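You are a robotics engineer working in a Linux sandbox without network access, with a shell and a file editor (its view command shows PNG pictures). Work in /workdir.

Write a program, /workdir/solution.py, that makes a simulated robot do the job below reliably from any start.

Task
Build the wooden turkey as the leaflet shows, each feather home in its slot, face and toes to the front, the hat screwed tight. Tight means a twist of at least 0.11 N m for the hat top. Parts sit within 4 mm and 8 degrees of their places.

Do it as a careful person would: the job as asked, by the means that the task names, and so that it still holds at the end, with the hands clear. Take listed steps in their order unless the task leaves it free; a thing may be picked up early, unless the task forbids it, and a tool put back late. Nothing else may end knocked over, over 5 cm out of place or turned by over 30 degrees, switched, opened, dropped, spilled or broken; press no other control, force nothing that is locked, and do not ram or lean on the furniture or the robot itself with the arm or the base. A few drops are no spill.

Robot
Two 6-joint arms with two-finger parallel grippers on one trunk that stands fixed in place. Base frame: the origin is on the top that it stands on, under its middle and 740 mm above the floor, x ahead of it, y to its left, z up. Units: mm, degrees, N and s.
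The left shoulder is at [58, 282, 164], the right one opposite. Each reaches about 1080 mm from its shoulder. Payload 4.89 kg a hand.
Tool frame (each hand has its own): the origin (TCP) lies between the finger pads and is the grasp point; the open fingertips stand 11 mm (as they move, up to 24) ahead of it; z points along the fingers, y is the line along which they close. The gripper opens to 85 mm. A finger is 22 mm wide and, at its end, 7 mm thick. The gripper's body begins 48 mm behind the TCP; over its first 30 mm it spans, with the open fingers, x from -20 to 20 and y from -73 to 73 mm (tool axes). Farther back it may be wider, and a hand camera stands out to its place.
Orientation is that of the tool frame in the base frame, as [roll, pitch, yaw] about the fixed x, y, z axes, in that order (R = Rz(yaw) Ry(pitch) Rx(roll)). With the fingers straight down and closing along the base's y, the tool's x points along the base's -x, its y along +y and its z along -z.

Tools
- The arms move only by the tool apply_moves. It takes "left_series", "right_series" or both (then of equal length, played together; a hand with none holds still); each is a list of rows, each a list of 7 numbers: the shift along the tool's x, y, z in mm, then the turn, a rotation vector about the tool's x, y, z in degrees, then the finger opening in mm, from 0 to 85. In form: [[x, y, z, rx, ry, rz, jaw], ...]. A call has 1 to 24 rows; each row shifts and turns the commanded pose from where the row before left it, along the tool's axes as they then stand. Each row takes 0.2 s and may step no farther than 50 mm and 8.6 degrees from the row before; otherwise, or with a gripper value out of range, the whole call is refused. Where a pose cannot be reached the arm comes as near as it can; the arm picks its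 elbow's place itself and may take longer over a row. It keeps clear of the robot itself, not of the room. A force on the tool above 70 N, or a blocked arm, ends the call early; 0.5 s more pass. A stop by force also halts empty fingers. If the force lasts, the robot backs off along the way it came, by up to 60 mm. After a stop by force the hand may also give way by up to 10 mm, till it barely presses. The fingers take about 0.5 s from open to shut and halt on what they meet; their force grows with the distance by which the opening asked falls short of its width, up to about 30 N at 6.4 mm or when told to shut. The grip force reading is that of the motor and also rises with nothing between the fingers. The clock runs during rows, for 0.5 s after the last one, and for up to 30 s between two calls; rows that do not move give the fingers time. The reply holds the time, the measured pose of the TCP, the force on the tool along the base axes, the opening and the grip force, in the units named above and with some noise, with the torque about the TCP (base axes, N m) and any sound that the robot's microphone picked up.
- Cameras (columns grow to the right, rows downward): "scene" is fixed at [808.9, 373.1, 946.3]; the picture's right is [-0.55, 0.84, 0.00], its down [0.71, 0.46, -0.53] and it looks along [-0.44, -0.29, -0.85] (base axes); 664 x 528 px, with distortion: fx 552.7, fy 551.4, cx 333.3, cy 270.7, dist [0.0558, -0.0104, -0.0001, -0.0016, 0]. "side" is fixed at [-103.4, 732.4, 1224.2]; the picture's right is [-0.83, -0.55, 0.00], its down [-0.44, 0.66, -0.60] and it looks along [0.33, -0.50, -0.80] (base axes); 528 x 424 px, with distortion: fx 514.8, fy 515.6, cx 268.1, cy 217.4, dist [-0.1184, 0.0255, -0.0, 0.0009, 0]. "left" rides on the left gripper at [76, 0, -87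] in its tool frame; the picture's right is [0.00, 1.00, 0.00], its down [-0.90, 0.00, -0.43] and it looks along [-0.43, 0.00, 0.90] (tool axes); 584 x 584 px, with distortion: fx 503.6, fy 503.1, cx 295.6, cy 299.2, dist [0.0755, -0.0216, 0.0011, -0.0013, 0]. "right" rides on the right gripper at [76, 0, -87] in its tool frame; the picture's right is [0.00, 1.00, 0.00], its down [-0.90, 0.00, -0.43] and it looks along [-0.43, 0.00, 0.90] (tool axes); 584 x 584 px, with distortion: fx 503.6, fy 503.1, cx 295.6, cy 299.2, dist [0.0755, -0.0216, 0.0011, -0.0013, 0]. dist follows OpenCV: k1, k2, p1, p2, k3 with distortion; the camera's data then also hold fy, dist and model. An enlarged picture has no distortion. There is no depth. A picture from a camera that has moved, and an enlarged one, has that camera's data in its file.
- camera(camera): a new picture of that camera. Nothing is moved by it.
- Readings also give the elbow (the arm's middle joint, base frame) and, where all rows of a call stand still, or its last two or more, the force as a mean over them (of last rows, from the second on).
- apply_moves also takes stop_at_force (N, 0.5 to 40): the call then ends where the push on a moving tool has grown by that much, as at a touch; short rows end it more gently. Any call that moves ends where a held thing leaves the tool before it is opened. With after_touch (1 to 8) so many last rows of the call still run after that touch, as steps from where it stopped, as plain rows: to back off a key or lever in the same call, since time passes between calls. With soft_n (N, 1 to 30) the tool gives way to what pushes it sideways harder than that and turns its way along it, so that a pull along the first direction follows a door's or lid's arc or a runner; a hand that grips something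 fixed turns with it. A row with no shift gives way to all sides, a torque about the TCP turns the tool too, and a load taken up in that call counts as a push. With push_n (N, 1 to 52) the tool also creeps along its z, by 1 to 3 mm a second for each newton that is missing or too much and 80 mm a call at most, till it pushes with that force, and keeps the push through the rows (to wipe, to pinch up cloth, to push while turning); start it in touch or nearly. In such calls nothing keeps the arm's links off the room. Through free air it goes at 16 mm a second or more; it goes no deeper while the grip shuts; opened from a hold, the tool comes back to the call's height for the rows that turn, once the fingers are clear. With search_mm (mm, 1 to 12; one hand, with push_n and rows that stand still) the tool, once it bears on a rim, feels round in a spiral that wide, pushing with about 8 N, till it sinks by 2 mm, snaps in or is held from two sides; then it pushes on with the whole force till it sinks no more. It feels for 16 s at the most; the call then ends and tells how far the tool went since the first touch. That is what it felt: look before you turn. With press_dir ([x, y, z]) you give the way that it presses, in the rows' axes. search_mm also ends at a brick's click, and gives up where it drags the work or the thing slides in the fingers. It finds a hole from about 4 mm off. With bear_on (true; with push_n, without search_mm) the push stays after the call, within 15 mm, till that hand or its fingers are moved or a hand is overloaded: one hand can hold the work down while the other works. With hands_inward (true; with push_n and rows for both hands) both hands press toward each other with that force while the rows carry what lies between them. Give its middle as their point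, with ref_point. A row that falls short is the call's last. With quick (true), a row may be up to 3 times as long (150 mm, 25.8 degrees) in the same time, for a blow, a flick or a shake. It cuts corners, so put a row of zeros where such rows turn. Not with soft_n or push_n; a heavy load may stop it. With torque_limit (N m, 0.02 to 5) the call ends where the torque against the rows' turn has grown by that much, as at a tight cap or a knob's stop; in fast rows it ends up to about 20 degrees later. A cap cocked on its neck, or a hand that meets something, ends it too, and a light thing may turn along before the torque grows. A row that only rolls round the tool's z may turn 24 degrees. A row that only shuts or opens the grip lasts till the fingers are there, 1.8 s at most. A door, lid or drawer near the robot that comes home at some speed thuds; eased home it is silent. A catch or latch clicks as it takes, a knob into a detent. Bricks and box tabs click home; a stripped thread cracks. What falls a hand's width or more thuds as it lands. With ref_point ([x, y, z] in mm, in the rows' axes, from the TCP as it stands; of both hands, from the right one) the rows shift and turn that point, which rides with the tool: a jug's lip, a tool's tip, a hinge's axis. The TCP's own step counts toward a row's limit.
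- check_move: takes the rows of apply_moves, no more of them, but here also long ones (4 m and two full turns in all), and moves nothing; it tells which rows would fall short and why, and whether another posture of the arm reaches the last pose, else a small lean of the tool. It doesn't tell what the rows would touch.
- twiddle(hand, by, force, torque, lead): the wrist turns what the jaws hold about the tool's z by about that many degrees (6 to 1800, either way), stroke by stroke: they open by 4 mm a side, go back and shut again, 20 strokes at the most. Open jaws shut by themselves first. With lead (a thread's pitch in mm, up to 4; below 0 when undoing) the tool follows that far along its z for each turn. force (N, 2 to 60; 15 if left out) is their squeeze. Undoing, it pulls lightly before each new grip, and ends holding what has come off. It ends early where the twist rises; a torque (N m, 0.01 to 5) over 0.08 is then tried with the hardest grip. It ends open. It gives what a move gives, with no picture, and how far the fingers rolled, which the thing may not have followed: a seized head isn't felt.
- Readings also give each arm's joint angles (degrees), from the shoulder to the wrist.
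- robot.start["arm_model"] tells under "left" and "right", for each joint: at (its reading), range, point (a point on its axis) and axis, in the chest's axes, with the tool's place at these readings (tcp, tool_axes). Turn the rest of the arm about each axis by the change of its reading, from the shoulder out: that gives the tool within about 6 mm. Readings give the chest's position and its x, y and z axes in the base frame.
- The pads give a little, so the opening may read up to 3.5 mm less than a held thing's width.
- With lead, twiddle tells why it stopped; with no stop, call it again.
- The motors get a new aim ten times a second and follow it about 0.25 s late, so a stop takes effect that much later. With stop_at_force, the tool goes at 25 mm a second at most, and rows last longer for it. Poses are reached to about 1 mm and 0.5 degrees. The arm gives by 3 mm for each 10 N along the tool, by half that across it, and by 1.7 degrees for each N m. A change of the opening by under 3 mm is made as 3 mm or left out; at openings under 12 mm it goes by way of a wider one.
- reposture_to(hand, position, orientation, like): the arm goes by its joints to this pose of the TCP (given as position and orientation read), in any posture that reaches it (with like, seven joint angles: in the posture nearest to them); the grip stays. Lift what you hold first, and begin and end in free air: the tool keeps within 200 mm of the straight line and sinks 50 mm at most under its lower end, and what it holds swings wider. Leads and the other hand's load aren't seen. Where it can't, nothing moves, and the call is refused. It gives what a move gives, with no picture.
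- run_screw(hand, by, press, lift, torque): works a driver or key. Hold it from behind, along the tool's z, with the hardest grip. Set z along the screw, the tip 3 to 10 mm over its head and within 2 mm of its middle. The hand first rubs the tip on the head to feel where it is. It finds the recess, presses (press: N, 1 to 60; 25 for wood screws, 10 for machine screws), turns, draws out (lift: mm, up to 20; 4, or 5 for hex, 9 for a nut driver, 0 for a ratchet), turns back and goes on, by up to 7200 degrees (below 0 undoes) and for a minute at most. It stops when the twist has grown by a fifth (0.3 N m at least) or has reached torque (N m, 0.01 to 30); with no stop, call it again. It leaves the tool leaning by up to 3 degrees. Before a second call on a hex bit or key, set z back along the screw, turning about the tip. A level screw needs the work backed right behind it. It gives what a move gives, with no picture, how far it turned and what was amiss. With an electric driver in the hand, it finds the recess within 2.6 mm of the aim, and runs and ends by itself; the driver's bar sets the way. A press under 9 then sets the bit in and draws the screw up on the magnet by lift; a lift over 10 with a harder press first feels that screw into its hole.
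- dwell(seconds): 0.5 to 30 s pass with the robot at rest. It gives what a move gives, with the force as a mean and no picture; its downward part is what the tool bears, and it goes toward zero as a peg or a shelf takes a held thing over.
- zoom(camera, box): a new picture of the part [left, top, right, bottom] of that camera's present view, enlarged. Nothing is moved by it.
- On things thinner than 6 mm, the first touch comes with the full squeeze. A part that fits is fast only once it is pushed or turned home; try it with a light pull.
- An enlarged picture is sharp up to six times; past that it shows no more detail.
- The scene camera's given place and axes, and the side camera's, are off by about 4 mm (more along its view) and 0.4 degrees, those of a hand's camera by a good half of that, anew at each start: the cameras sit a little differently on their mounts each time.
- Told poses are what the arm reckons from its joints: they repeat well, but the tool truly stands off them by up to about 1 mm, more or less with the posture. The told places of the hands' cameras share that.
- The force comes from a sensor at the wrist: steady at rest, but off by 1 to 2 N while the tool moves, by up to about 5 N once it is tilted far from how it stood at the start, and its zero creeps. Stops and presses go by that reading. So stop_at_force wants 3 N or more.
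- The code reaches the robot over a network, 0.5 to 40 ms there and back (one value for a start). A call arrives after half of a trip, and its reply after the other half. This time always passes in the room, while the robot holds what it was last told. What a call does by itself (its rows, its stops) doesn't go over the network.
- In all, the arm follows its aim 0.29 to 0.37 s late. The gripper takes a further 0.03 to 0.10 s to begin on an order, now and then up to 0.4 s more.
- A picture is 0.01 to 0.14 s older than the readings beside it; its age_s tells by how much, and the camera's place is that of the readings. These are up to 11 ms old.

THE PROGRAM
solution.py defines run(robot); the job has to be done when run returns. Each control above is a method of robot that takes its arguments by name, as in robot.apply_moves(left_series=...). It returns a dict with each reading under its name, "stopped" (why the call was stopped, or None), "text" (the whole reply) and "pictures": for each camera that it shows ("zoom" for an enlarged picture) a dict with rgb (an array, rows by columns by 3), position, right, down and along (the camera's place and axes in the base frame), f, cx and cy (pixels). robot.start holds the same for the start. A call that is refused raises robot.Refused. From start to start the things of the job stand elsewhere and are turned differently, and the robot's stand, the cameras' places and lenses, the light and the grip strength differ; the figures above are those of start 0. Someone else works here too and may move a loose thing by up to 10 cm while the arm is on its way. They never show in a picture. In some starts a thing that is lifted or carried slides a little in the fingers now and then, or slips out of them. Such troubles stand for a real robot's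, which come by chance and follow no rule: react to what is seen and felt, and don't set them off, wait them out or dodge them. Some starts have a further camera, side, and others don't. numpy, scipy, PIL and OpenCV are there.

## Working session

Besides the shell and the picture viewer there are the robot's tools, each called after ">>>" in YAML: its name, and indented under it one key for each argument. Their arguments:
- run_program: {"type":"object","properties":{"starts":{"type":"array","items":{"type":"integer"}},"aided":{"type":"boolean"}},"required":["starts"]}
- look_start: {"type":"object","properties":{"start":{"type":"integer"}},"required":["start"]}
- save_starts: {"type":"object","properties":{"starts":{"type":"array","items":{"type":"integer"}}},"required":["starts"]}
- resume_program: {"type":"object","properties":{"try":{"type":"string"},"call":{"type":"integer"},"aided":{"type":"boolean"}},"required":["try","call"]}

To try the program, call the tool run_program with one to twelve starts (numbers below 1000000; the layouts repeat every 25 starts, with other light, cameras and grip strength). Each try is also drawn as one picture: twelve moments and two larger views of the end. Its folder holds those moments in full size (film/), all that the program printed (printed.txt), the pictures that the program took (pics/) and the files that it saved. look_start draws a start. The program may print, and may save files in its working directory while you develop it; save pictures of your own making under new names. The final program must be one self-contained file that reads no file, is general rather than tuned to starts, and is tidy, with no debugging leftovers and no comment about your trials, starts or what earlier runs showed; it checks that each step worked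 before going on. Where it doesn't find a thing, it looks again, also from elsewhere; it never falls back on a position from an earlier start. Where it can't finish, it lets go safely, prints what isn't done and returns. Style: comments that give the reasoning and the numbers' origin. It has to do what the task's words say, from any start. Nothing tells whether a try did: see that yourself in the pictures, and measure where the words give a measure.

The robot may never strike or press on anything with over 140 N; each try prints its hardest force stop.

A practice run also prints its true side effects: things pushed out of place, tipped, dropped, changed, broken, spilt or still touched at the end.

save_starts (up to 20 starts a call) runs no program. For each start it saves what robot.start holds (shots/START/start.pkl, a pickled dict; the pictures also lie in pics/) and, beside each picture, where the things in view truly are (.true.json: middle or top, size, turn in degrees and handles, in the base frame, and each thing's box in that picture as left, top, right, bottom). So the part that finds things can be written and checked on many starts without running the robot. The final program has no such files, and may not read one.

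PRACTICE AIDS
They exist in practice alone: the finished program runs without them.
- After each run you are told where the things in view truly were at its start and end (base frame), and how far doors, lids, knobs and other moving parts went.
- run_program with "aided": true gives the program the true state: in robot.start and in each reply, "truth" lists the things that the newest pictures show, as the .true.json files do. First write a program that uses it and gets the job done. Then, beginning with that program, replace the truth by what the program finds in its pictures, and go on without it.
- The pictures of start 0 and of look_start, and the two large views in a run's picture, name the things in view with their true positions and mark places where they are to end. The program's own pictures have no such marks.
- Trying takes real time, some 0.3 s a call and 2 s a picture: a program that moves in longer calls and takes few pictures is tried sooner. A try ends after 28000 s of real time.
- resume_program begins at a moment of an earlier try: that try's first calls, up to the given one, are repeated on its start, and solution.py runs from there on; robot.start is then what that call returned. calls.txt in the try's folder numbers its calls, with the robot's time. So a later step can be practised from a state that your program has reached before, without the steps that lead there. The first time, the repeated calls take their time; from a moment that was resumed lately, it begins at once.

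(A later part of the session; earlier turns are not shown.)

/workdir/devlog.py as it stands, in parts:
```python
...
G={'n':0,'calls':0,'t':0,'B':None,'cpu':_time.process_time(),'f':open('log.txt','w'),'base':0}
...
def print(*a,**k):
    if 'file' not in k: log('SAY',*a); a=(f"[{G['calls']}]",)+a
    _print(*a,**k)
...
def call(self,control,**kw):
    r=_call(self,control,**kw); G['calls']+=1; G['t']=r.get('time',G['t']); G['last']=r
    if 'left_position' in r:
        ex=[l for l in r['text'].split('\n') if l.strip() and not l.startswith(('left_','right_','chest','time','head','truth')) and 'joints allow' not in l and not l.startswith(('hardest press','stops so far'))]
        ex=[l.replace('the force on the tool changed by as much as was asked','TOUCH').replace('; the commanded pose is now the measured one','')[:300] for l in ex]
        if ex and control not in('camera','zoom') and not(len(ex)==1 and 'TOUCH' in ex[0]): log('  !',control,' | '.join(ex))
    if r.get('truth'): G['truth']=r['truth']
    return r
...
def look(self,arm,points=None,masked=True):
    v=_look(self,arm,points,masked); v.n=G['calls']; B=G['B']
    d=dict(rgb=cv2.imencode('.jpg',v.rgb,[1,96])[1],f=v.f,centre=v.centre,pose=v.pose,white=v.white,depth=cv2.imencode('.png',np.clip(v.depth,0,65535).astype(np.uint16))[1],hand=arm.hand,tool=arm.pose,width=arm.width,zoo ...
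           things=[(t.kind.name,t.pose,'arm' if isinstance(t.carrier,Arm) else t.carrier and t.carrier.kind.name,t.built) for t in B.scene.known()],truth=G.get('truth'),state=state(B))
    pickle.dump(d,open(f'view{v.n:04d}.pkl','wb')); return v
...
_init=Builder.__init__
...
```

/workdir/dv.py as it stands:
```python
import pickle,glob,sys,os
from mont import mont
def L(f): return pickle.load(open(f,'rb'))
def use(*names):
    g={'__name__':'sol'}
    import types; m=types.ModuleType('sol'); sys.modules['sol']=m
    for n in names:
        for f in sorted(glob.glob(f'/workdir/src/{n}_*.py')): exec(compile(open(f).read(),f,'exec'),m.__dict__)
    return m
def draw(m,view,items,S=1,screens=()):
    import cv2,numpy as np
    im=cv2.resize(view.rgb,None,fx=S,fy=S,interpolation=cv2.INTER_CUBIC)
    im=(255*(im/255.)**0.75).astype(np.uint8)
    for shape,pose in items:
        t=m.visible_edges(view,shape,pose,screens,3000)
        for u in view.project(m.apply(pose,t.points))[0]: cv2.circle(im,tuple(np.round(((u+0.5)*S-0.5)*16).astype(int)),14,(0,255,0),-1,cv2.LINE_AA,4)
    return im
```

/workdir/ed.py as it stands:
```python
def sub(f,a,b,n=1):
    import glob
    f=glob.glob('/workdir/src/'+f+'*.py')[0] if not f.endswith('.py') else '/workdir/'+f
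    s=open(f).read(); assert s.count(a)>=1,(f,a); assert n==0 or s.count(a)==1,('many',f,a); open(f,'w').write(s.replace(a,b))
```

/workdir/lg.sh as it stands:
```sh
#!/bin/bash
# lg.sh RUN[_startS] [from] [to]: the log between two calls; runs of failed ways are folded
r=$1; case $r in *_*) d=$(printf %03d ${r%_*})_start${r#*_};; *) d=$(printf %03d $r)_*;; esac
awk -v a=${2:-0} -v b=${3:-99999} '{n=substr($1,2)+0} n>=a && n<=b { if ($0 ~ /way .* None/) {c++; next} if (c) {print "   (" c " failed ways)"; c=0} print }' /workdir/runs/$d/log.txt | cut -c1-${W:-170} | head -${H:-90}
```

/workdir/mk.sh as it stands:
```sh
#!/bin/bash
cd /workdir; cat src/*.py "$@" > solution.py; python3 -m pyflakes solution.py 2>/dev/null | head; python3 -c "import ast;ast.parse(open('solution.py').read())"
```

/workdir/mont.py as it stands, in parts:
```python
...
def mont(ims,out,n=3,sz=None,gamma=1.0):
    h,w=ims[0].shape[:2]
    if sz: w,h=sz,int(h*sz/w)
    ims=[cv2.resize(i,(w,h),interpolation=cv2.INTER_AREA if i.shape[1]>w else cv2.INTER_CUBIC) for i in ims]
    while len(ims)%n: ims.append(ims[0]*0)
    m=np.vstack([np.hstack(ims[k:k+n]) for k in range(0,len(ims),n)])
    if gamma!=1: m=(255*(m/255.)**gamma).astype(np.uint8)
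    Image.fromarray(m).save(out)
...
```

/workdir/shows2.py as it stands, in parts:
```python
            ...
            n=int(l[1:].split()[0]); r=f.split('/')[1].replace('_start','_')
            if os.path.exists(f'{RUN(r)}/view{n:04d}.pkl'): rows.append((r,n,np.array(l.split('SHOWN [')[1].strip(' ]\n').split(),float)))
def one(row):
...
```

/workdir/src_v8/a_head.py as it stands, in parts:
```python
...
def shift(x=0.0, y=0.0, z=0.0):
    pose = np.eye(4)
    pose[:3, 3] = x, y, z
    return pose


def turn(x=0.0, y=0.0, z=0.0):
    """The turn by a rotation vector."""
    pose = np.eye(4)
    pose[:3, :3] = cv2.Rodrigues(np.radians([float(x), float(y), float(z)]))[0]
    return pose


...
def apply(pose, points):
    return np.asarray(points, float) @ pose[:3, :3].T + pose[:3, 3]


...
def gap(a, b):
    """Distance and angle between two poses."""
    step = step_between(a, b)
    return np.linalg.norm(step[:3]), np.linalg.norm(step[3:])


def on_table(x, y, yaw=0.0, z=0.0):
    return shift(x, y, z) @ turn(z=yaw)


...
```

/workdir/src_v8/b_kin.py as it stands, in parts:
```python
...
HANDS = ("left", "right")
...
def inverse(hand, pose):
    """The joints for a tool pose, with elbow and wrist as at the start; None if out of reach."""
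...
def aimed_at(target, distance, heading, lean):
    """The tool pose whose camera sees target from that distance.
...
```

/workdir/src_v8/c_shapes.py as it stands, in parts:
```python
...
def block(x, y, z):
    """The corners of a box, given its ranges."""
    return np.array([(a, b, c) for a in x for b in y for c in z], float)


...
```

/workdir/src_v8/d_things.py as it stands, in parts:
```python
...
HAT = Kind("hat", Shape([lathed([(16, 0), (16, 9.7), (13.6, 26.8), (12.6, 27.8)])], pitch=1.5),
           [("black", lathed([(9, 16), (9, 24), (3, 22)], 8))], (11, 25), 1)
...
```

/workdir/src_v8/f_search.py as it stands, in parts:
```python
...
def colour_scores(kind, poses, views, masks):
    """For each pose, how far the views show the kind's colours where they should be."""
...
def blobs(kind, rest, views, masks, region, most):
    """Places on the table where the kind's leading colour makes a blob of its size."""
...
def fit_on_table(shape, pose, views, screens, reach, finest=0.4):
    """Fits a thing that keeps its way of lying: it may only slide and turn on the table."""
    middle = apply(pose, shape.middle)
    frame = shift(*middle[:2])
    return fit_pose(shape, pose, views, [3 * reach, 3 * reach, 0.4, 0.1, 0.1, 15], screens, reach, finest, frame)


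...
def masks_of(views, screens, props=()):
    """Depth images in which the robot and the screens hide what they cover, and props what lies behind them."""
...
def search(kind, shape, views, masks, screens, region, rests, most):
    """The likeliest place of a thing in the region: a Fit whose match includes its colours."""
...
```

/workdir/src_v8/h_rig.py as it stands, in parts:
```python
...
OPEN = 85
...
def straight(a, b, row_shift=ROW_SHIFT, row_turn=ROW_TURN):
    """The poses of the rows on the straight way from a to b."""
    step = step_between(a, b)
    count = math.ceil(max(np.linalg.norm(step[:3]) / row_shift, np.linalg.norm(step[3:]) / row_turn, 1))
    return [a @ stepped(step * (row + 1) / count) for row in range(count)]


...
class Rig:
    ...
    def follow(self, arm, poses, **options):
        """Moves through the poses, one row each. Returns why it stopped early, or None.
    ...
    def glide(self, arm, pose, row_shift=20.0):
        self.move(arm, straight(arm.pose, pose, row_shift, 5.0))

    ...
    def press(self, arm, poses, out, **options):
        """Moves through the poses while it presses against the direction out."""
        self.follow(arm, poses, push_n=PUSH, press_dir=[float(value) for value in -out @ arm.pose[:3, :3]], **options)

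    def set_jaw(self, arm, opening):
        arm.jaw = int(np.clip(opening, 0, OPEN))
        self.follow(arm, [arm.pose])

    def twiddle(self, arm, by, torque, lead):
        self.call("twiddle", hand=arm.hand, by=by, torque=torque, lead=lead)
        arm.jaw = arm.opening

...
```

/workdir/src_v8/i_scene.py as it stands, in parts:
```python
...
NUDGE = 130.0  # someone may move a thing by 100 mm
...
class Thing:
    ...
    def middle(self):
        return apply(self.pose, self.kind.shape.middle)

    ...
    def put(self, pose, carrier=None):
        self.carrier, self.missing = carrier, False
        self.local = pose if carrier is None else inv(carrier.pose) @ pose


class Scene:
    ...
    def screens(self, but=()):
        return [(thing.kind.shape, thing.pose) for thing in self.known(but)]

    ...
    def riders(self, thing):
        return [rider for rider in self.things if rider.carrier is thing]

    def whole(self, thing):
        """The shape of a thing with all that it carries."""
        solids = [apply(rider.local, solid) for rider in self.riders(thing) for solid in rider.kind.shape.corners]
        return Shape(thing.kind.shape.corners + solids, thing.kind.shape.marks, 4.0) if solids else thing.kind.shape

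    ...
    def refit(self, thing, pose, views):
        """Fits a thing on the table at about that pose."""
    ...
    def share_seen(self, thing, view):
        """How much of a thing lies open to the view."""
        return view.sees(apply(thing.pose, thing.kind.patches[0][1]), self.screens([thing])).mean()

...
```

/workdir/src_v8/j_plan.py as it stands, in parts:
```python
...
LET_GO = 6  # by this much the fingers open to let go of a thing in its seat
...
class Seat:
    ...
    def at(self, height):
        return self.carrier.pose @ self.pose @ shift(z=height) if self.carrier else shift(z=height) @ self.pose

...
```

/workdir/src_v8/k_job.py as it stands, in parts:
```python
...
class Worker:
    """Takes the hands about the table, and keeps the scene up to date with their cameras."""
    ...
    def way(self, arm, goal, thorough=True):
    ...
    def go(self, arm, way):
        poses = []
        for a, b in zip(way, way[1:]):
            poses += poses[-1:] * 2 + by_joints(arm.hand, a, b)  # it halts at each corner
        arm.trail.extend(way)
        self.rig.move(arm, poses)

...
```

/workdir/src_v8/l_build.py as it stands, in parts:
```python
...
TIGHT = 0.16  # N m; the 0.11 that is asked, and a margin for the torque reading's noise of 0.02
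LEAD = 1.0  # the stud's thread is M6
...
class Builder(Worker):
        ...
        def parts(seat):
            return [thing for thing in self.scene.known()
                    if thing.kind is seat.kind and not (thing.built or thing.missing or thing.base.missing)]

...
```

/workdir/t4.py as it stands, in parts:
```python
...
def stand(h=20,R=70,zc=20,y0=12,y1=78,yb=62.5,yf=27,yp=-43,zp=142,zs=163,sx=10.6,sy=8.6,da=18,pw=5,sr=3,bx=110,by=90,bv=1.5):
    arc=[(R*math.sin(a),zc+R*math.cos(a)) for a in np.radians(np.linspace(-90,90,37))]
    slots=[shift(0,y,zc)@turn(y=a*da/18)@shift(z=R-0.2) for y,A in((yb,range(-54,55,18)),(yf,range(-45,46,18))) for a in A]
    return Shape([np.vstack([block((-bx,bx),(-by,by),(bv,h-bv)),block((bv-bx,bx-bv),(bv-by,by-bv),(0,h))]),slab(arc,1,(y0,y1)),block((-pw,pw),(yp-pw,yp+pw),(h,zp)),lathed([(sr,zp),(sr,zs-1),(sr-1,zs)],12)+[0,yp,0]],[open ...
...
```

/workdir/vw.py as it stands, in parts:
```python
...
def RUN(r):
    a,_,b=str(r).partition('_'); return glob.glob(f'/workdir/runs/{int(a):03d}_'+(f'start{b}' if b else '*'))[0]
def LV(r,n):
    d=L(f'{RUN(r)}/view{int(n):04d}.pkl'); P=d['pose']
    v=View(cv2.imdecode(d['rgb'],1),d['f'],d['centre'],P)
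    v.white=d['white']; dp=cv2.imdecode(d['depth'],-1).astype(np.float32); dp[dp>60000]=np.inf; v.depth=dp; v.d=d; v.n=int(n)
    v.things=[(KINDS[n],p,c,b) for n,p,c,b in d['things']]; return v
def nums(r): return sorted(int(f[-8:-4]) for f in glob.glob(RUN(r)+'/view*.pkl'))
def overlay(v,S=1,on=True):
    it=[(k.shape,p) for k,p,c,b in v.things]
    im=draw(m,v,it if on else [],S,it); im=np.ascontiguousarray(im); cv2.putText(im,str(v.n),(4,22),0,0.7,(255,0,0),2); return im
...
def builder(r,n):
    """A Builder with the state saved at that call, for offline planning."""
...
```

```bash
cd /workdir && cat > fresh.py <<'E'

# dev: resumes without a saved state
def init(self,robot):
    rs=[robot.camera(camera=h) for h in HANDS]; robot.start={**(robot.start if 'left_position' in robot.start else robot.dwell(seconds=0.5)),'pictures':{**rs[0]['pictures'],**rs[1]['pictures']}}
    _init(self,robot); G['B']=self; sc=self.scene
    for a in self.arms: a.jaw=a.opening
    for step in self.steps[:BUILT]:
        for seat in step:
            t=next(t for t in sc.things if t.kind is seat.kind and not t.built); t.carrier,t.local,t.built,t.missing=sc.stand,seat.pose,seat.name,False
            if t in sc.loose: sc.loose.remove(t)
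    for k in FALLEN: sc.parts[k].fallen=True
Builder.__init__=init
_look_round=Worker.look_round
def look_round(self):
    for a in self.arms: self.rig.set_jaw(a,OPEN)
    _look_round(self)
Worker.look_round=look_round
E
cat > /tmp/p.py <<'E'
BUILT,FALLEN=8,[]
def run(robot):
    B=Builder(robot); sc=B.scene; sc.stand.put(on_table(248,55,114)); L,R=B.arms; rig=B.rig
    seat=B.steps[-1][0]; print('seat',seat.at(0)[:3,3],seat.rims,'tool',R.pose[:3,3],R.pose[:3,2],R.force,R.width); R.jaw=0
    print([ (t['name'],t) for t in robot.start.get('truth',[]) if 'stand' in str(t)][:1])
    p=seat.at(15)[:3,3]; rig.look(R); rig.look(R,p+block((-25,25),(-25,25),(-15,25)))
    n=0
    for heading in range(0,360,30):
        pose=aimed_at(p,300,heading,78); q=inverse('left',pose)
        w=None if q is None else B.way(L,q,False)
        if w is None: continue
        B.go(L,w); rig.look(L,p+block((-25,25),(-25,25),(-15,25)),masked=False); n+=1; print(heading)
        if n==3: break
    for k in range(3):
        r=rig.call('twiddle',hand='right',by=150,torque=TIGHT,lead=LEAD); print(r['text'][-300:]); print(R.pose[:3,3],R.force,R.width)
        rig.look(L,p+block((-25,25),(-25,25),(-15,25)),masked=False)
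E
./mk.sh devlog.py fresh.py /tmp/p.py
```

```text
(no output)
```

>>> resume_program:
  try: "058_start45"
  call: 467

```text
start 45: the program ran to its end; ended at 778 s after 18 calls; force stops 0; side effects: none; picture: runs/059_start45/film.png
truly, at the start (base frame, mm): turkey stand middle [252.0, 55.0, 81.0], turned 114.0 degrees; red feather middle [279.0, 274.0, 75.0], turned -104.0 degrees; orange feather middle [319.0, 438.0, 75.0], turned -104.0 degrees; yellow feather middle [361.0, 341.0, 75.0], turned -104.0 degrees; green feather middle [292.0, 329.0, 75.0], turned -104.0 degrees; yellow feather middle [347.0, 286.0, 75.0], turned -104.0 degrees; orange feather middle [305.0, 383.0, 75.0], turned -104.0 degrees; red feather middle [374.0, 395.0, 75.0], turned -104.0 degrees; purple feather middle [317.0, -197.0, 51.0], turned -70.0 degrees; cream feather middle [249.0, -197.0, 51.0], turned -70.0 degrees; blue feather middle [300.0, -152.0, 51.0], turned -70.0 degrees; blue feather middle [232.0, -152.0, 51.0], turned -70.0 degrees; cream feather middle [334.0, -242.0, 51.0], turned -70.0 degrees; purple feather middle [265.0, -242.0, 51.0], turned -70.0 degrees; orange feet middle [422.0, -297.0, 5.0], turned 80.0 degrees; turkey body middle [495.0, 81.0, 28.0], turned -136.0 degrees
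truly, at the end (base frame, mm): turkey stand middle [249.0, 55.0, 81.0], turned 114.0 degrees; red feather middle [229.0, -57.0, 87.0], turned 114.0 degrees; orange feather middle [162.0, 93.0, 113.0], turned -66.0 degrees; yellow feather middle [176.0, 64.0, 129.0], turned 114.0 degrees; green feather middle [191.0, 29.0, 136.0], turned 113.0 degrees; yellow feather middle [205.0, -5.0, 129.0], turned 114.0 degrees; orange feather middle [218.0, -34.0, 113.0], turned 114.0 degrees; red feather middle [153.0, 116.0, 87.0], turned -66.0 degrees; purple feather middle [251.0, -16.0, 84.0], turned -66.0 degrees; cream feather middle [241.0, 5.0, 102.0], turned -66.0 degrees; blue feather middle [230.0, 30.0, 111.0], turned -66.0 degrees; blue feather middle [218.0, 58.0, 111.0], turned -66.0 degrees; cream feather middle [207.0, 83.0, 102.0], turned -66.0 degrees; purple feather middle [198.0, 104.0, 84.0], turned -66.0 degrees; orange feet middle [300.0, 77.0, 25.0], turned 114.0 degrees; turkey body middle [288.0, 72.0, 58.0], turned -156.0 degrees
[0] seat [287.3  72.5 152. ] (11.0,) tool [289.   72.7 186.3] [ 0. -0. -1.] [ 0.2  0.  -0.2] 31.2
[0] []
[5] 0
[8] 210
[10] 240
[11] : [-0.03, 0.04, 0.02]
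right_grip_width: 46.4
right_gripper_force: 0.0
right_joint angles: [51.0, 9.0, 0.0, 104.0, 112.7, 90.4, 37.7]
right_elbow: [95.8, -364.1, 583.8]
chest position: [-0.0, -0.1, 164.0]
chest axes: [[1.0, 0.0, 0.0], [0.0, 1.0, 0.0], [0.0, 0.0, 1.0]]
fingers rolled: 150.0
strokes: 3
[11] [288.4  72.  188.7] [0.  0.1 0.1] 46.4
[13] e: [0.02, 0.02, 0.02]
right_grip_width: 47.6
right_gripper_force: 0.0
right_joint angles: [51.0, 9.0, 0.0, 103.9, 112.5, 90.3, 67.4]
right_elbow: [97.1, -364.2, 583.9]
chest position: [-0.0, -0.1, 164.0]
chest axes: [[1.0, 0.0, 0.0], [0.0, 1.0, 0.0], [0.0, 0.0, 1.0]]
fingers rolled: 150.0
strokes: 3
[13] [287.7  71.9 188.1] [ 0.  -0.1  0.1] 47.6
[15] e: [0.02, 0.03, 0.04]
right_grip_width: 47.6
right_gripper_force: 0.0
right_joint angles: [51.0, 9.2, 0.0, 103.8, 112.4, 90.5, 97.3]
right_elbow: [96.9, -362.9, 584.1]
chest position: [-0.0, -0.1, 164.0]
chest axes: [[1.0, 0.0, 0.0], [0.0, 1.0, 0.0], [0.0, 0.0, 1.0]]
fingers rolled: 150.0
strokes: 2
[15] [288.2  71.9 187.7] [ 0.1 -0.1  0.2] 47.6
```

```bash
cd /workdir && python3 - <<'E'
from vw import *
ims=[overlay(LV('59_45',n),1,False) for n in nums('59_45')]
mont(ims,'v/a.png',4,420,0.7)
E
```

```text
(no output)
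```

View /workdir/v/a.png

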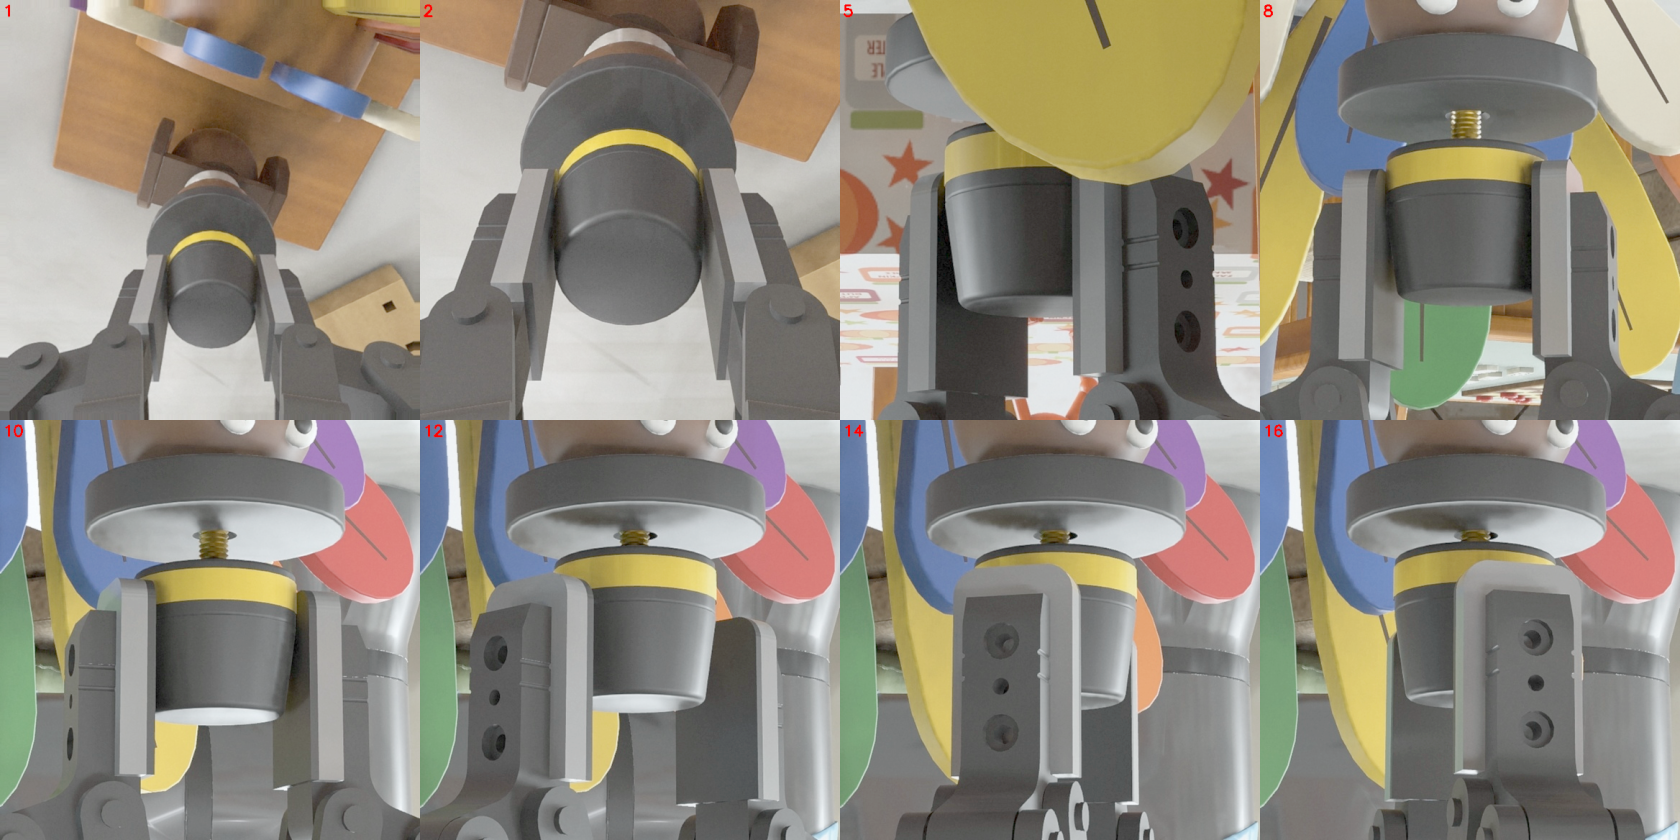

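```bash
cd /workdir && grep -h "sink hat" runs/0[3-5]*/log.txt | awk '{print $NF}' | sort -n | tr '\n' ' '; echo; grep -h -B3 "sink hat" runs/0[3-5]*/log.txt | grep "first touch" | cut -c1-200 | head; cat > /tmp/p.py <<'E'
BUILT,FALLEN=8,[]
def run(robot):
    r=robot.twiddle(hand='right',by=900,torque=TIGHT,lead=LEAD); print(r['text'][-200:]); print(r['right_position'],r['right_grip_width'])
E
./mk.sh /tmp/p.py; grep -n "JOINT_LOW\b.*=\|JOINT_HIGH.*=" src/b_kin.py; grep -n "def finger_reach" -A5 src/d_z_robot.py
```

```text
5.4 6.6 7.0 7.0 7.1 7.3 7.5 7.5 7.6 7.7 7.8 7.9 7.9 8.0 8.0 8.2 8.4 8.4 8.9 8.9 
[499 708s]   ! apply_moves the right tool went since the first touch: [1.2, 0.0, -0.4] | stopped in row 2 (right hand): it sank and bears again, or is held from two sides
[623 1332s]   ! apply_moves the left tool went since the first touch: [-1.1, 0.2, -2.5] | stopped in row 2 (left hand): it sank and bears again, or is held from two sides
14:JOINT_LOW = np.array([-165.0, -90.0, 14.0, -62.0, 14.0, -171.0])
15:JOINT_HIGH = np.array([165.0, 108.0, 160.0, 268.0, 166.0, 171.0])
77:    return q if np.all(q >= JOINT_LOW) and np.all(q <= JOINT_HIGH) else None
5:def finger_reach(opening):
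6-    """How far the fingertips stand ahead of the TCP: they swing on links 57.5 mm long."""
7-    return math.sqrt(57.5 ** 2 - (opening / 2 - 5.5) ** 2) - 33
8-
9-
10-def pad_solids(opening):
```

>>> resume_program:
  try: "058_start45"
  call: 467

```text
start 45: the program ran to its end; ended at 772 s after 1 calls; force stops 0; side effects: none; picture: runs/060_start45/film.png
truly, at the start (base frame, mm): turkey stand middle [252.0, 55.0, 81.0], turned 114.0 degrees; red feather middle [279.0, 274.0, 75.0], turned -104.0 degrees; orange feather middle [319.0, 438.0, 75.0], turned -104.0 degrees; yellow feather middle [361.0, 341.0, 75.0], turned -104.0 degrees; green feather middle [292.0, 329.0, 75.0], turned -104.0 degrees; yellow feather middle [347.0, 286.0, 75.0], turned -104.0 degrees; orange feather middle [305.0, 383.0, 75.0], turned -104.0 degrees; red feather middle [374.0, 395.0, 75.0], turned -104.0 degrees; purple feather middle [317.0, -197.0, 51.0], turned -70.0 degrees; cream feather middle [249.0, -197.0, 51.0], turned -70.0 degrees; blue feather middle [300.0, -152.0, 51.0], turned -70.0 degrees; blue feather middle [232.0, -152.0, 51.0], turned -70.0 degrees; cream feather middle [334.0, -242.0, 51.0], turned -70.0 degrees; purple feather middle [265.0, -242.0, 51.0], turned -70.0 degrees; orange feet middle [422.0, -297.0, 5.0], turned 80.0 degrees; turkey body middle [495.0, 81.0, 28.0], turned -136.0 degrees
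truly, at the end (base frame, mm): turkey stand middle [249.0, 55.0, 81.0], turned 114.0 degrees; red feather middle [230.0, -57.0, 87.0], turned 114.0 degrees; orange feather middle [163.0, 93.0, 113.0], turned -66.0 degrees; yellow feather middle [176.0, 64.0, 129.0], turned 114.0 degrees; green feather middle [191.0, 30.0, 136.0], turned 113.0 degrees; yellow feather middle [206.0, -5.0, 129.0], turned 114.0 degrees; orange feather middle [218.0, -34.0, 113.0], turned 114.0 degrees; red feather middle [154.0, 116.0, 87.0], turned -66.0 degrees; purple feather middle [251.0, -16.0, 84.0], turned -66.0 degrees; cream feather middle [241.0, 5.0, 102.0], turned -66.0 degrees; blue feather middle [230.0, 30.0, 111.0], turned -66.0 degrees; blue feather middle [218.0, 58.0, 111.0], turned -66.0 degrees; cream feather middle [207.0, 83.0, 102.0], turned -66.0 degrees; purple feather middle [198.0, 104.0, 84.0], turned -66.0 degrees; orange feet middle [300.0, 78.0, 25.0], turned 114.0 degrees; turkey body middle [288.0, 72.0, 58.0], turned -156.0 degrees
0, 0.0, 104.3, 113.3, 91.0, 8.2]
right_elbow: [96.1, -363.9, 583.9]
chest position: [-0.0, -0.1, 164.0]
chest axes: [[1.0, 0.0, 0.0], [0.0, 1.0, 0.0], [0.0, 0.0, 1.0]]
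fingers rolled: 900.0
strokes: 7
[287.8, 72.2, 186.7] 47.2
```

```bash
cd /workdir && cat > /tmp/p.py <<'E'
BUILT,FALLEN=8,[]
def run(robot):
    B=Builder(robot); sc=B.scene; sc.stand.put(on_table(248,55,114)); L,R=B.arms; rig=B.rig
    seat=B.steps[-1][0]; R.jaw=0
    p=seat.at(10)[:3,3]
    pose=aimed_at(p,300,240,86); q=inverse('left',pose); w=B.way(L,q,True); B.go(L,w)
    def rep(s):
        print(s,R.pose[:3,3],R.pose[:3,2]*57,R.force,R.width,R.joints[5],round(R.twist,2)); rig.look(L,p+block((-20,20),(-20,20),(-15,20)),masked=False)
    rep('start')
    rig.press(R,[R.pose]*3,Z); rep('pressed')
    rig.press(R,straight(R.pose,R.pose@turn(z=90),row_turn=15),Z); rep('turned')
    rig.call('twiddle',hand='right',by=20,torque=TIGHT,lead=LEAD); rep('tw20')
    rig.call('twiddle',hand='right',by=150,torque=TIGHT,lead=LEAD); rep('tw150')
E
./mk.sh devlog.py fresh.py /tmp/p.py
```

```text
(no output)
```

>>> resume_program:
  try: "058_start45"
  call: 467

```text
start 45: the program ran to its end; ended at 737 s after 12 calls; force stops 0; side effects: none; picture: runs/061_start45/film.png
truly, at the start (base frame, mm): turkey stand middle [252.0, 55.0, 81.0], turned 114.0 degrees; red feather middle [279.0, 274.0, 75.0], turned -104.0 degrees; orange feather middle [319.0, 438.0, 75.0], turned -104.0 degrees; yellow feather middle [361.0, 341.0, 75.0], turned -104.0 degrees; green feather middle [292.0, 329.0, 75.0], turned -104.0 degrees; yellow feather middle [347.0, 286.0, 75.0], turned -104.0 degrees; orange feather middle [305.0, 383.0, 75.0], turned -104.0 degrees; red feather middle [374.0, 395.0, 75.0], turned -104.0 degrees; purple feather middle [317.0, -197.0, 51.0], turned -70.0 degrees; cream feather middle [249.0, -197.0, 51.0], turned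 -70.0 degrees; blue feather middle [300.0, -152.0, 51.0], turned -70.0 degrees; blue feather middle [232.0, -152.0, 51.0], turned -70.0 degrees; cream feather middle [334.0, -242.0, 51.0], turned -70.0 degrees; purple feather middle [265.0, -242.0, 51.0], turned -70.0 degrees; orange feet middle [422.0, -297.0, 5.0], turned 80.0 degrees; turkey body middle [495.0, 81.0, 28.0], turned -136.0 degrees
truly, at the end (base frame, mm): turkey stand middle [249.0, 55.0, 81.0], turned 114.0 degrees; red feather middle [230.0, -57.0, 87.0], turned 114.0 degrees; orange feather middle [163.0, 93.0, 113.0], turned -66.0 degrees; yellow feather middle [176.0, 64.0, 129.0], turned 114.0 degrees; green feather middle [191.0, 30.0, 136.0], turned 113.0 degrees; yellow feather middle [206.0, -5.0, 129.0], turned 114.0 degrees; orange feather middle [219.0, -34.0, 113.0], turned 114.0 degrees; red feather middle [154.0, 116.0, 87.0], turned -66.0 degrees; purple feather middle [251.0, -16.0, 84.0], turned -66.0 degrees; cream feather middle [241.0, 5.0, 102.0], turned -66.0 degrees; blue feather middle [231.0, 30.0, 111.0], turned -66.0 degrees; blue feather middle [218.0, 58.0, 111.0], turned -66.0 degrees; cream feather middle [207.0, 83.0, 102.0], turned -66.0 degrees; purple feather middle [198.0, 104.0, 84.0], turned -66.0 degrees; orange feet middle [300.0, 78.0, 25.0], turned 114.0 degrees; turkey body middle [289.0, 72.0, 58.0], turned -156.0 degrees
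[1] start [289.1  72.8 188.6] [  0.1  -0.2 -57. ] [0.2 0.4 0. ] 31.2 7.9 0.02
[3] pressed [288.9  72.8 185.8] [  0.1  -0.1 -57. ] [-1.8 -1.7 12.1] 31.2 7.8 0.04
[5] turned [288.7  70.9 185.4] [ -0.   -0.4 -57. ] [-0.3 -6.6  8.2] 31.2 97.4 0.06
[7] tw20 [288.8  71.5 182.3] [  0.1  -0.2 -57. ] [0.1 0.2 0.1] 47.2 117.8 0.05
[9] tw150 [288.4  71.7 181.8] [ -0.   -0.2 -57. ] [ 0.   0.  -0.2] 47.2 147.8 0.04
```

```bash
cd /workdir && python3 - <<'E'
from ed import sub
sub('l_','''        if seat.screwed:
            return self.screw(arm, thing, seat)
''','''        if seat.screwed:
            self.start_thread(arm)
            return self.screw(arm, thing, seat)
''')
sub('l_','''    def screw(self, arm, hat, seat):
''','''    def start_thread(self, arm):
        """Gives the hat its first turn under a push, and only then lets go of it.

        After a touch the hand gives way by 2 to 3 mm, which would leave the hat on the stud's very tip."""
        touched = arm.pose
        self.rig.press(arm, [touched] * 3 + straight(touched, touched @ turn(z=60), row_turn=15), Z)
        self.rig.set_jaw(arm, arm.load_width + 2 * LET_GO)
        self.rig.glide(arm, shift(z=2) @ touched)  # so the fingertips stay 6 mm above the brim to the end

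    def screw(self, arm, hat, seat):
''')
E
cat > /tmp/p.py <<'E'
BUILT,FALLEN=8,[HAT]
PATIENCE=8
E
sed -n 540,560p runs/058_start45/calls.txt | awk '{printf "%s %s %s | ", $1,$2,$4}'; ./mk.sh devlog.py fresh.py /tmp/p.py
```

```text
540 953.4 apply_moves | 541 954.5 apply_moves | 542 955.9 apply_moves | 543 959.1 apply_moves | 544 959.1 camera | 545 959.2 zoom | 546 964.9 apply_moves | 547 964.9 camera | 548 965.0 zoom | 549 976.5 apply_moves | 550 976.5 camera | 551 976.5 zoom | 552 1009.2 apply_moves | 553 1009.2 camera | 554 1011.0 apply_moves | 555 1011.0 camera | 556 1013.3 apply_moves | 557 1015.1 apply_moves | 558 1016.9 apply_moves | 559 1019.0 apply_moves | 560 1019.1 camera | 
```

>>> resume_program:
  try: "058_start45"
  call: 554

```text
start 45: the program ran to its end; ended at 2219 s after 308 calls; force stops 0; side effects: none; picture: runs/062_start45/film.png
truly, at the start (base frame, mm): turkey stand middle [252.0, 55.0, 81.0], turned 114.0 degrees; red feather middle [279.0, 274.0, 75.0], turned -104.0 degrees; orange feather middle [319.0, 438.0, 75.0], turned -104.0 degrees; yellow feather middle [361.0, 341.0, 75.0], turned -104.0 degrees; green feather middle [292.0, 329.0, 75.0], turned -104.0 degrees; yellow feather middle [347.0, 286.0, 75.0], turned -104.0 degrees; orange feather middle [305.0, 383.0, 75.0], turned -104.0 degrees; red feather middle [374.0, 395.0, 75.0], turned -104.0 degrees; purple feather middle [317.0, -197.0, 51.0], turned -70.0 degrees; cream feather middle [249.0, -197.0, 51.0], turned -70.0 degrees; blue feather middle [300.0, -152.0, 51.0], turned -70.0 degrees; blue feather middle [232.0, -152.0, 51.0], turned -70.0 degrees; cream feather middle [334.0, -242.0, 51.0], turned -70.0 degrees; purple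 feather middle [265.0, -242.0, 51.0], turned -70.0 degrees; orange feet middle [422.0, -297.0, 5.0], turned 80.0 degrees; turkey body middle [495.0, 81.0, 28.0], turned -136.0 degrees
truly, at the end (base frame, mm): turkey stand middle [248.0, 55.0, 81.0], turned 114.0 degrees; red feather middle [229.0, -57.0, 87.0], turned 114.0 degrees; orange feather middle [163.0, 93.0, 113.0], turned -66.0 degrees; yellow feather middle [176.0, 64.0, 129.0], turned 114.0 degrees; green feather middle [191.0, 29.0, 136.0], turned 113.0 degrees; yellow feather middle [206.0, -5.0, 129.0], turned 114.0 degrees; orange feather middle [219.0, -34.0, 113.0], turned 114.0 degrees; red feather middle [153.0, 116.0, 87.0], turned -66.0 degrees; purple feather middle [250.0, -16.0, 84.0], turned -66.0 degrees; cream feather middle [241.0, 5.0, 102.0], turned -66.0 degrees; blue feather middle [230.0, 30.0, 111.0], turned -66.0 degrees; blue feather middle [218.0, 58.0, 111.0], turned -66.0 degrees; cream feather middle [206.0, 83.0, 102.0], turned -66.0 degrees; purple feather middle [197.0, 104.0, 84.0], turned -66.0 degrees; orange feet middle [300.0, 77.0, 25.0], turned 114.0 degrees; turkey body middle [288.0, 71.0, 58.0], turned -156.0 degrees
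[68] Trying again: the stand is not to be seen.
[97] Trying again: the stand is not to be seen.
[127] Trying again: the stand is not to be seen.
[156] Trying again: the stand is not to be seen.
[185] Trying again: the stand is not to be seen.
[215] Trying again: the stand is not to be seen.
[245] Trying again: the stand is not to be seen.
[275] Trying again: the stand is not to be seen.
[304] Trying again: the stand is not to be seen.
[306] Not done: hat.
```

```bash
cd /workdir && ./lg.sh 62_45 0 100 | cut -c1-200 | head -40
```

```text
[1 1012s]   jaw 85 -> 84.8 twist before 0.00
[2 1014s]   jaw 85 -> 85.2 twist before 0.03
[14 1030s]  lens left [ 1.5  3.2  1.   0.  -0.   0.2]
[24 1044s]  lens right [-0.5 -2.1  0.7  0.   0.   0.2]
[24 1044s]  search stand 0.08 (255,21,-0;-121) views 10
[27 1059s]  search stand 0.08 (283,74,-0;139) views 12
[30 1087s]  search stand 0.08 (274,67,0;150) views 14
[33 1118s]  search stand 0.12 (239,77,1;115) views 16
[33 1118s]  search long rack 0.80 (330,349,1;-104) views 10
[33 1118s]  search short rack 0.63 (283,-199,1;110) views 10
[33 1118s]  search colour card 0.48 (548,441,1;-9) views 10
[33 1118s]  search leaflet 0.61 (521,-282,2;2) views 10
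[33 1118s]  FALLEN hat 0.49 (466,65,13;2 up-0.23) views 10
[36 1150s]  FALLEN hat 0.39 (465,65,17;164 up-0.18) views 12
[39 1176s]  FALLEN hat 0.42 (465,65,18;-4 up-0.19) views 14
[39 1176s] LOOK FOR stand
[59 1227s]  search stand 0.23 (249,55,-1;114) views 10
[62 1245s]  search stand 0.07 (266,85,-0;158) views 12
[65 1267s]  search stand 0.09 (239,76,-1;118) views 14
[68 1295s]  search stand 0.09 (235,78,0;118) views 16
[68 1295s]   looked: missing True 
[68 1295s] SAY Trying again: the stand is not to be seen.
[68 1295s] LOOK FOR stand
[88 1346s]  search stand 0.25 (248,55,-2;114) views 10
[91 1363s]  search stand 0.10 (-122,-638,-0;163) views 12
[94 1384s]  search stand 0.08 (267,84,-0;163) views 14
[97 1407s]  search stand 0.09 (236,77,-0;117) views 16
[97 1407s]   looked: missing True 
[97 1407s] SAY Trying again: the stand is not to be seen.
[97 1407s] LOOK FOR stand
```

```bash
cd /workdir && cat runs/0[2-5]*/printed.txt | grep -o "the [a-z ]* \(has been moved\|is not where it was\)" | sort | uniq -c; grep -l "stand has been moved\|stand is not where" runs/0[2-5]*/printed.txt | while read f; do echo $f $(grep -m3 "stand has been moved\|stand is not where" $f | cut -c1-60); done; cat src/e_vision.py | sed -n 95,213p
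```

```text
      4 the body has been moved
      1 the brim is not where it was
      4 the collar has been moved
      2 the collar is not where it was
      1 the feet has been moved
      1 the hat has been moved
      3 the hat is not where it was
      3 the head has been moved
      1 the head is not where it was
      1 the long green feather has been moved
     13 the long orange feather has been moved
      1 the long orange feather is not where it was
      6 the long rack has been moved
     18 the long rack is not where it was
      1 the long red feather has been moved
      1 the long red feather is not where it was
     13 the long yellow feather has been moved
      4 the short blue feather has been moved
      1 the short blue feather is not where it was
      2 the short purple feather is not where it was
      1 the stand has been moved
     10 the stand is not where it was
      1 the wings has been moved
      2 the wings is not where it was
runs/022_start4/printed.txt [219] Trying again: the stand has been moved.
runs/029_start28/printed.txt [274] Trying again: the stand is not where it was.
runs/036_start50/printed.txt [584] Trying again: the stand is not where it was.
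runs/036_start59/printed.txt [437] Trying again: the stand is not where it was.
runs/037_start30/printed.txt [444] Trying again: the stand is not where it was.
runs/040_start52/printed.txt [191] Trying again: the stand is not where it was. [198] Trying again: the stand is not where it was. [205] Trying again: the stand is not where it was.
            flow /= np.linalg.norm(flow, axis=2, keepdims=True) + CLEAR_EDGE ** 2
            self.flows[blur] = cv2.GaussianBlur(flow, (0, 0), blur) * blur
        return self.flows[blur]

    def sample(self, image, pixels):
        pixels = pixels.astype(np.float32)
        flat = pixels.reshape(len(pixels), -1, 2)
        out = cv2.remap(image, flat[..., 0], flat[..., 1], cv2.INTER_LINEAR, borderMode=cv2.BORDER_REPLICATE)
        return out.reshape(pixels.shape[:-1] + image.shape[2:])


@dataclass
class Trace:
    """Edge samples of a shape in one view, and the edges that the picture has across each."""
    view: View
    points: np.ndarray  # in the shape's frame
    across: np.ndarray  # unit normals in the picture
    weight: np.ndarray
    scale: np.ndarray  # pixels for each mm
    found: np.ndarray = None  # (samples, 4): places of the picture's edges along across
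    strength: np.ndarray = None  # their contrast, from 0 to 1


def visible_edges(view, shape, pose, screens=(), most=400):
    """The outline, creases and marks of a shape that the view shows at this pose."""
    eye = apply(inv(pose), view.pose[:3, 3])
    toward = unit(eye - shape.points)
    facing_a, facing_b = np.sum(toward * shape.normal_a, 1), np.sum(toward * shape.normal_b, 1)
    outline = facing_a * facing_b < 0
    inner = (shape.is_crease | shape.is_mark) & (np.minimum(facing_a, facing_b) > 0.2)
    chosen = np.flatnonzero(outline | inner)
    chosen = chosen[view.sees(apply(pose, shape.points[chosen]), [(shape, pose), *screens])]
    chosen = chosen[np.linspace(0, len(chosen) - 1, min(most, len(chosen))).astype(int)]
    points = apply(pose, shape.points[chosen])
    pixels, depths = view.project(points)
    run = view.project(points + shape.tangents[chosen] @ pose[:3, :3].T)[0] - pixels
    scale = view.f / depths
    # Creases often have next to no contrast; edges seen end-on count for little.
    weight = np.where(outline | shape.is_mark, 1.0, 0.3)[chosen] * np.minimum(
        shape.length[chosen] * np.linalg.norm(run, axis=1) / scale, 1.0)
    return Trace(view, shape.points[chosen], unit(run[:, ::-1] * [1, -1]), weight, scale)


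def find_edges(trace, pose, reach):
    """Looks across each sample, reach mm to either side, for the four clearest edges."""
    view, across = trace.view, trace.across
    pixels = view.project(apply(pose, trace.points))[0]
    half = int(np.clip(reach * np.median(trace.scale), 4, 60))
    line = pixels[:, None] + np.arange(-half - 2, half + 3)[:, None] * across[:, None]
    sideways = (across[:, ::-1] * [1, -1])[:, None]
    profile = sum(view.sample(view.smooth, line + k * sideways) for k in (-1.5, 0, 1.5)) / 3
    # Edges are placed by the plain slope: in the logarithm they would lie toward their dark side.
    slope = np.linalg.norm(profile[:, 2:] - profile[:, :-2], axis=2)
    before, here, after = slope[:, :-2], slope[:, 1:-1], slope[:, 2:]
    contrast = np.linalg.norm(np.log(profile[:, 3:-1] / profile[:, 1:-3]), axis=2)
    peaks = np.where((here >= before) & (here > after), contrast, 0)
    place = np.arange(-half, half + 1) + (before - after) / 2 / np.minimum(before + after - 2 * here, -1e-6)
    best = np.argsort(-peaks, 1)[:, :4]
    peaks = np.take_along_axis(peaks, best, 1)
    trace.found = np.take_along_axis(place, best, 1) + np.sum(pixels * across, 1)[:, None]
    trace.strength = peaks ** 2 / (peaks ** 2 + CLEAR_EDGE ** 2)


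def pull(trace, pose, blur):
    """How far (mm) the picture's edges lie off the samples, how surely, and the derivatives.

    Edges within about blur mm attract. The derivatives are by a step of the shape in its own axes."""
    view = trace.view
    relative = inv(view.pose) @ pose
    local = apply(relative, trace.points)
    pixels = view.f * local[:, :2] / local[:, 2:] + view.centre
    miss = (trace.found - np.sum(pixels * trace.across, 1)[:, None]) / trace.scale[:, None]
    spread = np.maximum(blur, 0.8 / trace.scale)[:, None]
    likely = trace.strength * np.exp(-0.5 * np.minimum((miss / spread) ** 2, 50))
    total = likely.sum(1) + 1e-9
    normal = np.c_[trace.across, -np.sum(trace.across * local[:, :2], 1) / local[:, 2]]
    own = normal @ relative[:3, :3]
    return np.sum(likely * miss, 1) / total, likely.max(1), np.c_[own, np.radians(np.cross(trace.points, own))]


@dataclass
class Fit:
    pose: np.ndarray
    match: float  # the share of the expected edges that the pictures have
    count: float  # how many edge samples that is reckoned from


def best_of(fits):
    return max(fits, key=lambda fit: fit.match)


def fit_pose(shape, pose, views, doubt, screens=(), reach=4.0, finest=0.25, frame=None):
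    """Moves a shape until its edges lie on those of the pictures.

    doubt is how far the given pose may be wrong: mm along and degrees about the axes of frame,
    which is the pose itself if left out."""
    first, inside = pose, np.eye(4) if frame is None else inv(frame) @ pose
    carry = np.kron(np.eye(2), inside[:3, :3])  # from a step in the shape's axes to one in frame's
    carry[:3, 3:] = np.radians(np.cross(inside[:3, 3], inside[:3, :3].T).T)
    stiffness = carry.T @ np.diag(1 / np.square(doubt)) @ carry
    match = count = 0.0
    for reach in np.geomspace(reach, max(3 * finest, 0.6), 3):
        traces = [visible_edges(view, shape, pose, screens) for view in views]
        traces = [trace for trace in traces if len(trace.points) > 5]
        if not traces:
            return Fit(first, 0.0, 0.0)
        for trace in traces:
            find_edges(trace, pose, 1.5 * reach)
        for blur in np.geomspace(reach * 0.7, reach / 3, 4):
            matrix, vector = stiffness.copy(), -stiffness @ step_between(first, pose)
            match = count = 0.0
            for trace in traces:
                miss, sure, slopes = pull(trace, pose, blur)
                weight = trace.weight * sure / (sure + 0.15) * sure / np.maximum(blur, 0.8 / trace.scale) ** 2
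                matrix += slopes.T @ (weight[:, None] * slopes)
                vector += slopes.T @ (weight * miss)
                match, count = match + trace.weight @ sure, count + trace.weight.sum()
            pose = pose @ stepped(np.linalg.solve(matrix, vector))
    return Fit(pose, match / count, count)
```

```bash
cd /workdir && cat > ms.py <<'E'
from vw import *
from multiprocessing import Pool
def one(a):
    r,n=a; v=LV(r,n); B=builder(r,v.d['state']); sc=B.scene; true=sc.stand.pose.copy()
    if sc.share_seen(sc.stand,v)<0.3 or sum(t.built is not None for t in sc.things)<12: return None
    sc.stand.put(shift(60,-50)@true@turn(z=20))
    ok=sc.follow(sc.stand,[v]); g=gap(true,sc.stand.pose)
    return r,n,round(v.pose[2,3]),sum(t.built is not None for t in sc.things),bool(ok),np.round(g).tolist()
jobs=[]
for r in ('57_10','57_3','57_8','56_15'):
    ns=[n for n in nums(r)[-90:] if not L(f'{RUN(r)}/view{n:04d}.pkl')['zoom']]
    jobs+=[(r,n) for n in ns[::-1][::4]]
with Pool(2) as p:
    for x in p.imap(one,jobs):
        if x: print(*x)
E
export OMP_NUM_THREADS=1 OPENBLAS_NUM_THREADS=1; time timeout 560 python3 ms.py
```

```text
57_10 657 461 20 False [78.0, 20.0]
57_10 606 323 18 False [78.0, 20.0]
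57_10 504 458 17 False [78.0, 20.0]
57_10 447 641 16 True [2.0, 0.0]
57_10 439 599 16 False [78.0, 20.0]
57_3 708 459 20 False [78.0, 20.0]
57_3 611 463 17 True [1.0, 0.0]
57_3 510 459 16 False [78.0, 20.0]
57_3 476 339 14 False [78.0, 20.0]
57_8 693 459 20 True [1.0, 0.0]
57_8 658 288 19 False [78.0, 20.0]
57_8 592 333 17 True [1.0, 0.0]
57_8 545 459 17 True [0.0, 0.0]
57_8 494 325 16 True [0.0, 0.0]
57_8 478 459 16 False [78.0, 20.0]
56_15 548 459 20 True [1.0, 0.0]
56_15 512 290 19 False [78.0, 20.0]
real	0m15.434s
user	0m28.252s
sys	0m0.581s
```

```bash
cd /workdir && grep -n "def inner_points" -A10 src/c_shapes.py && python3 - <<'E'
from ed import sub
sub('i_','''        return search(thing.kind, self.whole(thing), views, masks_of(views, screens), screens, region, rests, most)
''','''        # What is built hides much of the stand's wood, but shows colours of its own.
        kind = replace(thing.kind, patches=thing.kind.patches + [
            (part.kind.colour, apply(part.local, part.kind.patches[0][1][::4])) for part in but[1:] if part.built])
        return search(kind, self.whole(thing), views, masks_of(views, screens), screens, region, rests, most)
''')
E
export OMP_NUM_THREADS=1 OPENBLAS_NUM_THREADS=1; time timeout 560 python3 ms.py
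```

```text
50:    def inner_points(self, count=60):
51-        """Points spread through the solids and up to 2.5 mm from their faces."""
52-        points = np.random.default_rng(0).uniform(self.low, self.high, (200 * count, 3))
53-        return points[self.distance(points) < -2.5][:count]
54-
55-    def distance(self, points):
56-        """About how far points lie outside; never more than they truly do."""
57-        outside = np.min([(points @ planes[:, :3].T + planes[:, 3]).max(-1) for planes in self.planes], 0)
58-        boxed = np.linalg.norm(points - np.clip(points, self.low, self.high), axis=-1)
59-        return np.where(boxed > 0, np.maximum(outside, boxed), outside)
60-
57_10 657 461 20 False [78.0, 20.0]
57_10 606 323 18 False [78.0, 20.0]
57_10 504 458 17 False [78.0, 20.0]
57_10 447 641 16 True [2.0, 0.0]
57_10 439 599 16 False [78.0, 20.0]
57_3 708 459 20 False [78.0, 20.0]
57_3 611 463 17 True [1.0, 0.0]
57_3 510 459 16 False [78.0, 20.0]
57_3 476 339 14 False [78.0, 20.0]
57_8 693 459 20 True [1.0, 0.0]
57_8 658 288 19 True [1.0, 0.0]
57_8 592 333 17 True [1.0, 0.0]
57_8 545 459 17 False [78.0, 20.0]
57_8 494 325 16 True [0.0, 0.0]
57_8 478 459 16 False [78.0, 20.0]
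56_15 548 459 20 True [1.0, 0.0]
56_15 512 290 19 False [78.0, 20.0]
real	0m18.478s
user	0m33.639s
sys	0m0.448s
```

```bash
cd /workdir && cat > ms2.py <<'E'
from vw import *
for r,n in (('57_10',657),('57_10',606),('57_10',504),('57_10',439),('57_3',708),('57_3',510),('57_3',476),('57_8',478),('57_8',545),('56_15',512)):
    v=LV(r,n); B=builder(r,v.d['state']); sc=B.scene; t=sc.stand; true=t.pose.copy()
    but=[t,*sc.riders(t)]; screens=sc.screens(but); masks=masks_of([v],screens)
    kind=replace(t.kind,patches=t.kind.patches+[(p.kind.colour,apply(p.local,p.kind.patches[0][1][::4])) for p in but[1:] if p.built])
    reg=np.clip(t.middle[:2]+[60,-50]+[[-NUDGE],[NUDGE]],*sc.region)
    bl=blobs(kind,np.eye(4),[v],masks,reg,4); lead=apply(true,kind.patches[0][1]).mean(0)
    f=fit_on_table(sc.whole(t),true,[v],screens,7,0.7); cs=colour_scores(kind,true[None],[v],masks)[0]
    s=sc.search(t,[v],reg)
    print(r,n,[np.round(b-lead)[:2].tolist() for b in bl],f'true: edge {f.match:.2f} col {cs:.2f} own {colour_scores(t.kind,true[None],[v],masks)[0]:.2f} refit {sc.refit(t,true,[v]).match:.2f} found {s.match:.2f}',s.pose is not None and np.round(gap(true,s.pose)))
E
python3 ms2.py
```

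```text
57_10 657 [[-51.0, -93.0], [-57.0, 15.0]] true: edge 0.63 col 0.47 own 0.46 refit 0.43 found 0.05 [40. 20.]
57_10 606 [[-45.0, -99.0], [75.0, -81.0]] true: edge 0.76 col 0.37 own 0.51 refit 0.49 found 0.07 [128.  96.]
57_10 504 [[-69.0, -21.0]] true: edge 0.56 col 0.35 own 0.37 refit 0.42 found 0.00 False
57_10 439 [[-99.0, -123.0], [-63.0, 57.0]] true: edge 0.52 col 0.49 own 0.37 refit 0.40 found 0.06 [141. 180.]
57_3 708 [[-57.0, -99.0], [-63.0, 45.0]] true: edge 0.65 col 0.49 own 0.49 refit 0.47 found 0.07 [14. 17.]
57_3 510 [[-63.0, -75.0]] true: edge 0.61 col 0.46 own 0.38 refit 0.44 found 0.12 [3. 3.]
57_3 476 [[-51.0, 21.0], [-45.0, -93.0]] true: edge 0.75 col 0.37 own 0.49 refit 0.45 found 0.06 [ 31. 116.]
57_8 478 [[-73.0, -73.0], [-43.0, 107.0]] true: edge 0.64 col 0.42 own 0.41 refit 0.50 found 0.06 [125. 180.]
57_8 545 [[47.0, 107.0], [41.0, -1.0]] true: edge 0.51 col 0.37 own 0.50 refit 0.43 found 0.19 [1. 1.]
56_15 512 [[-98.0, -100.0], [-62.0, 2.0], [10.0, -82.0]] true: edge 0.70 col 0.36 own 0.45 refit 0.49 found 0.11 [ 7. 11.]
```

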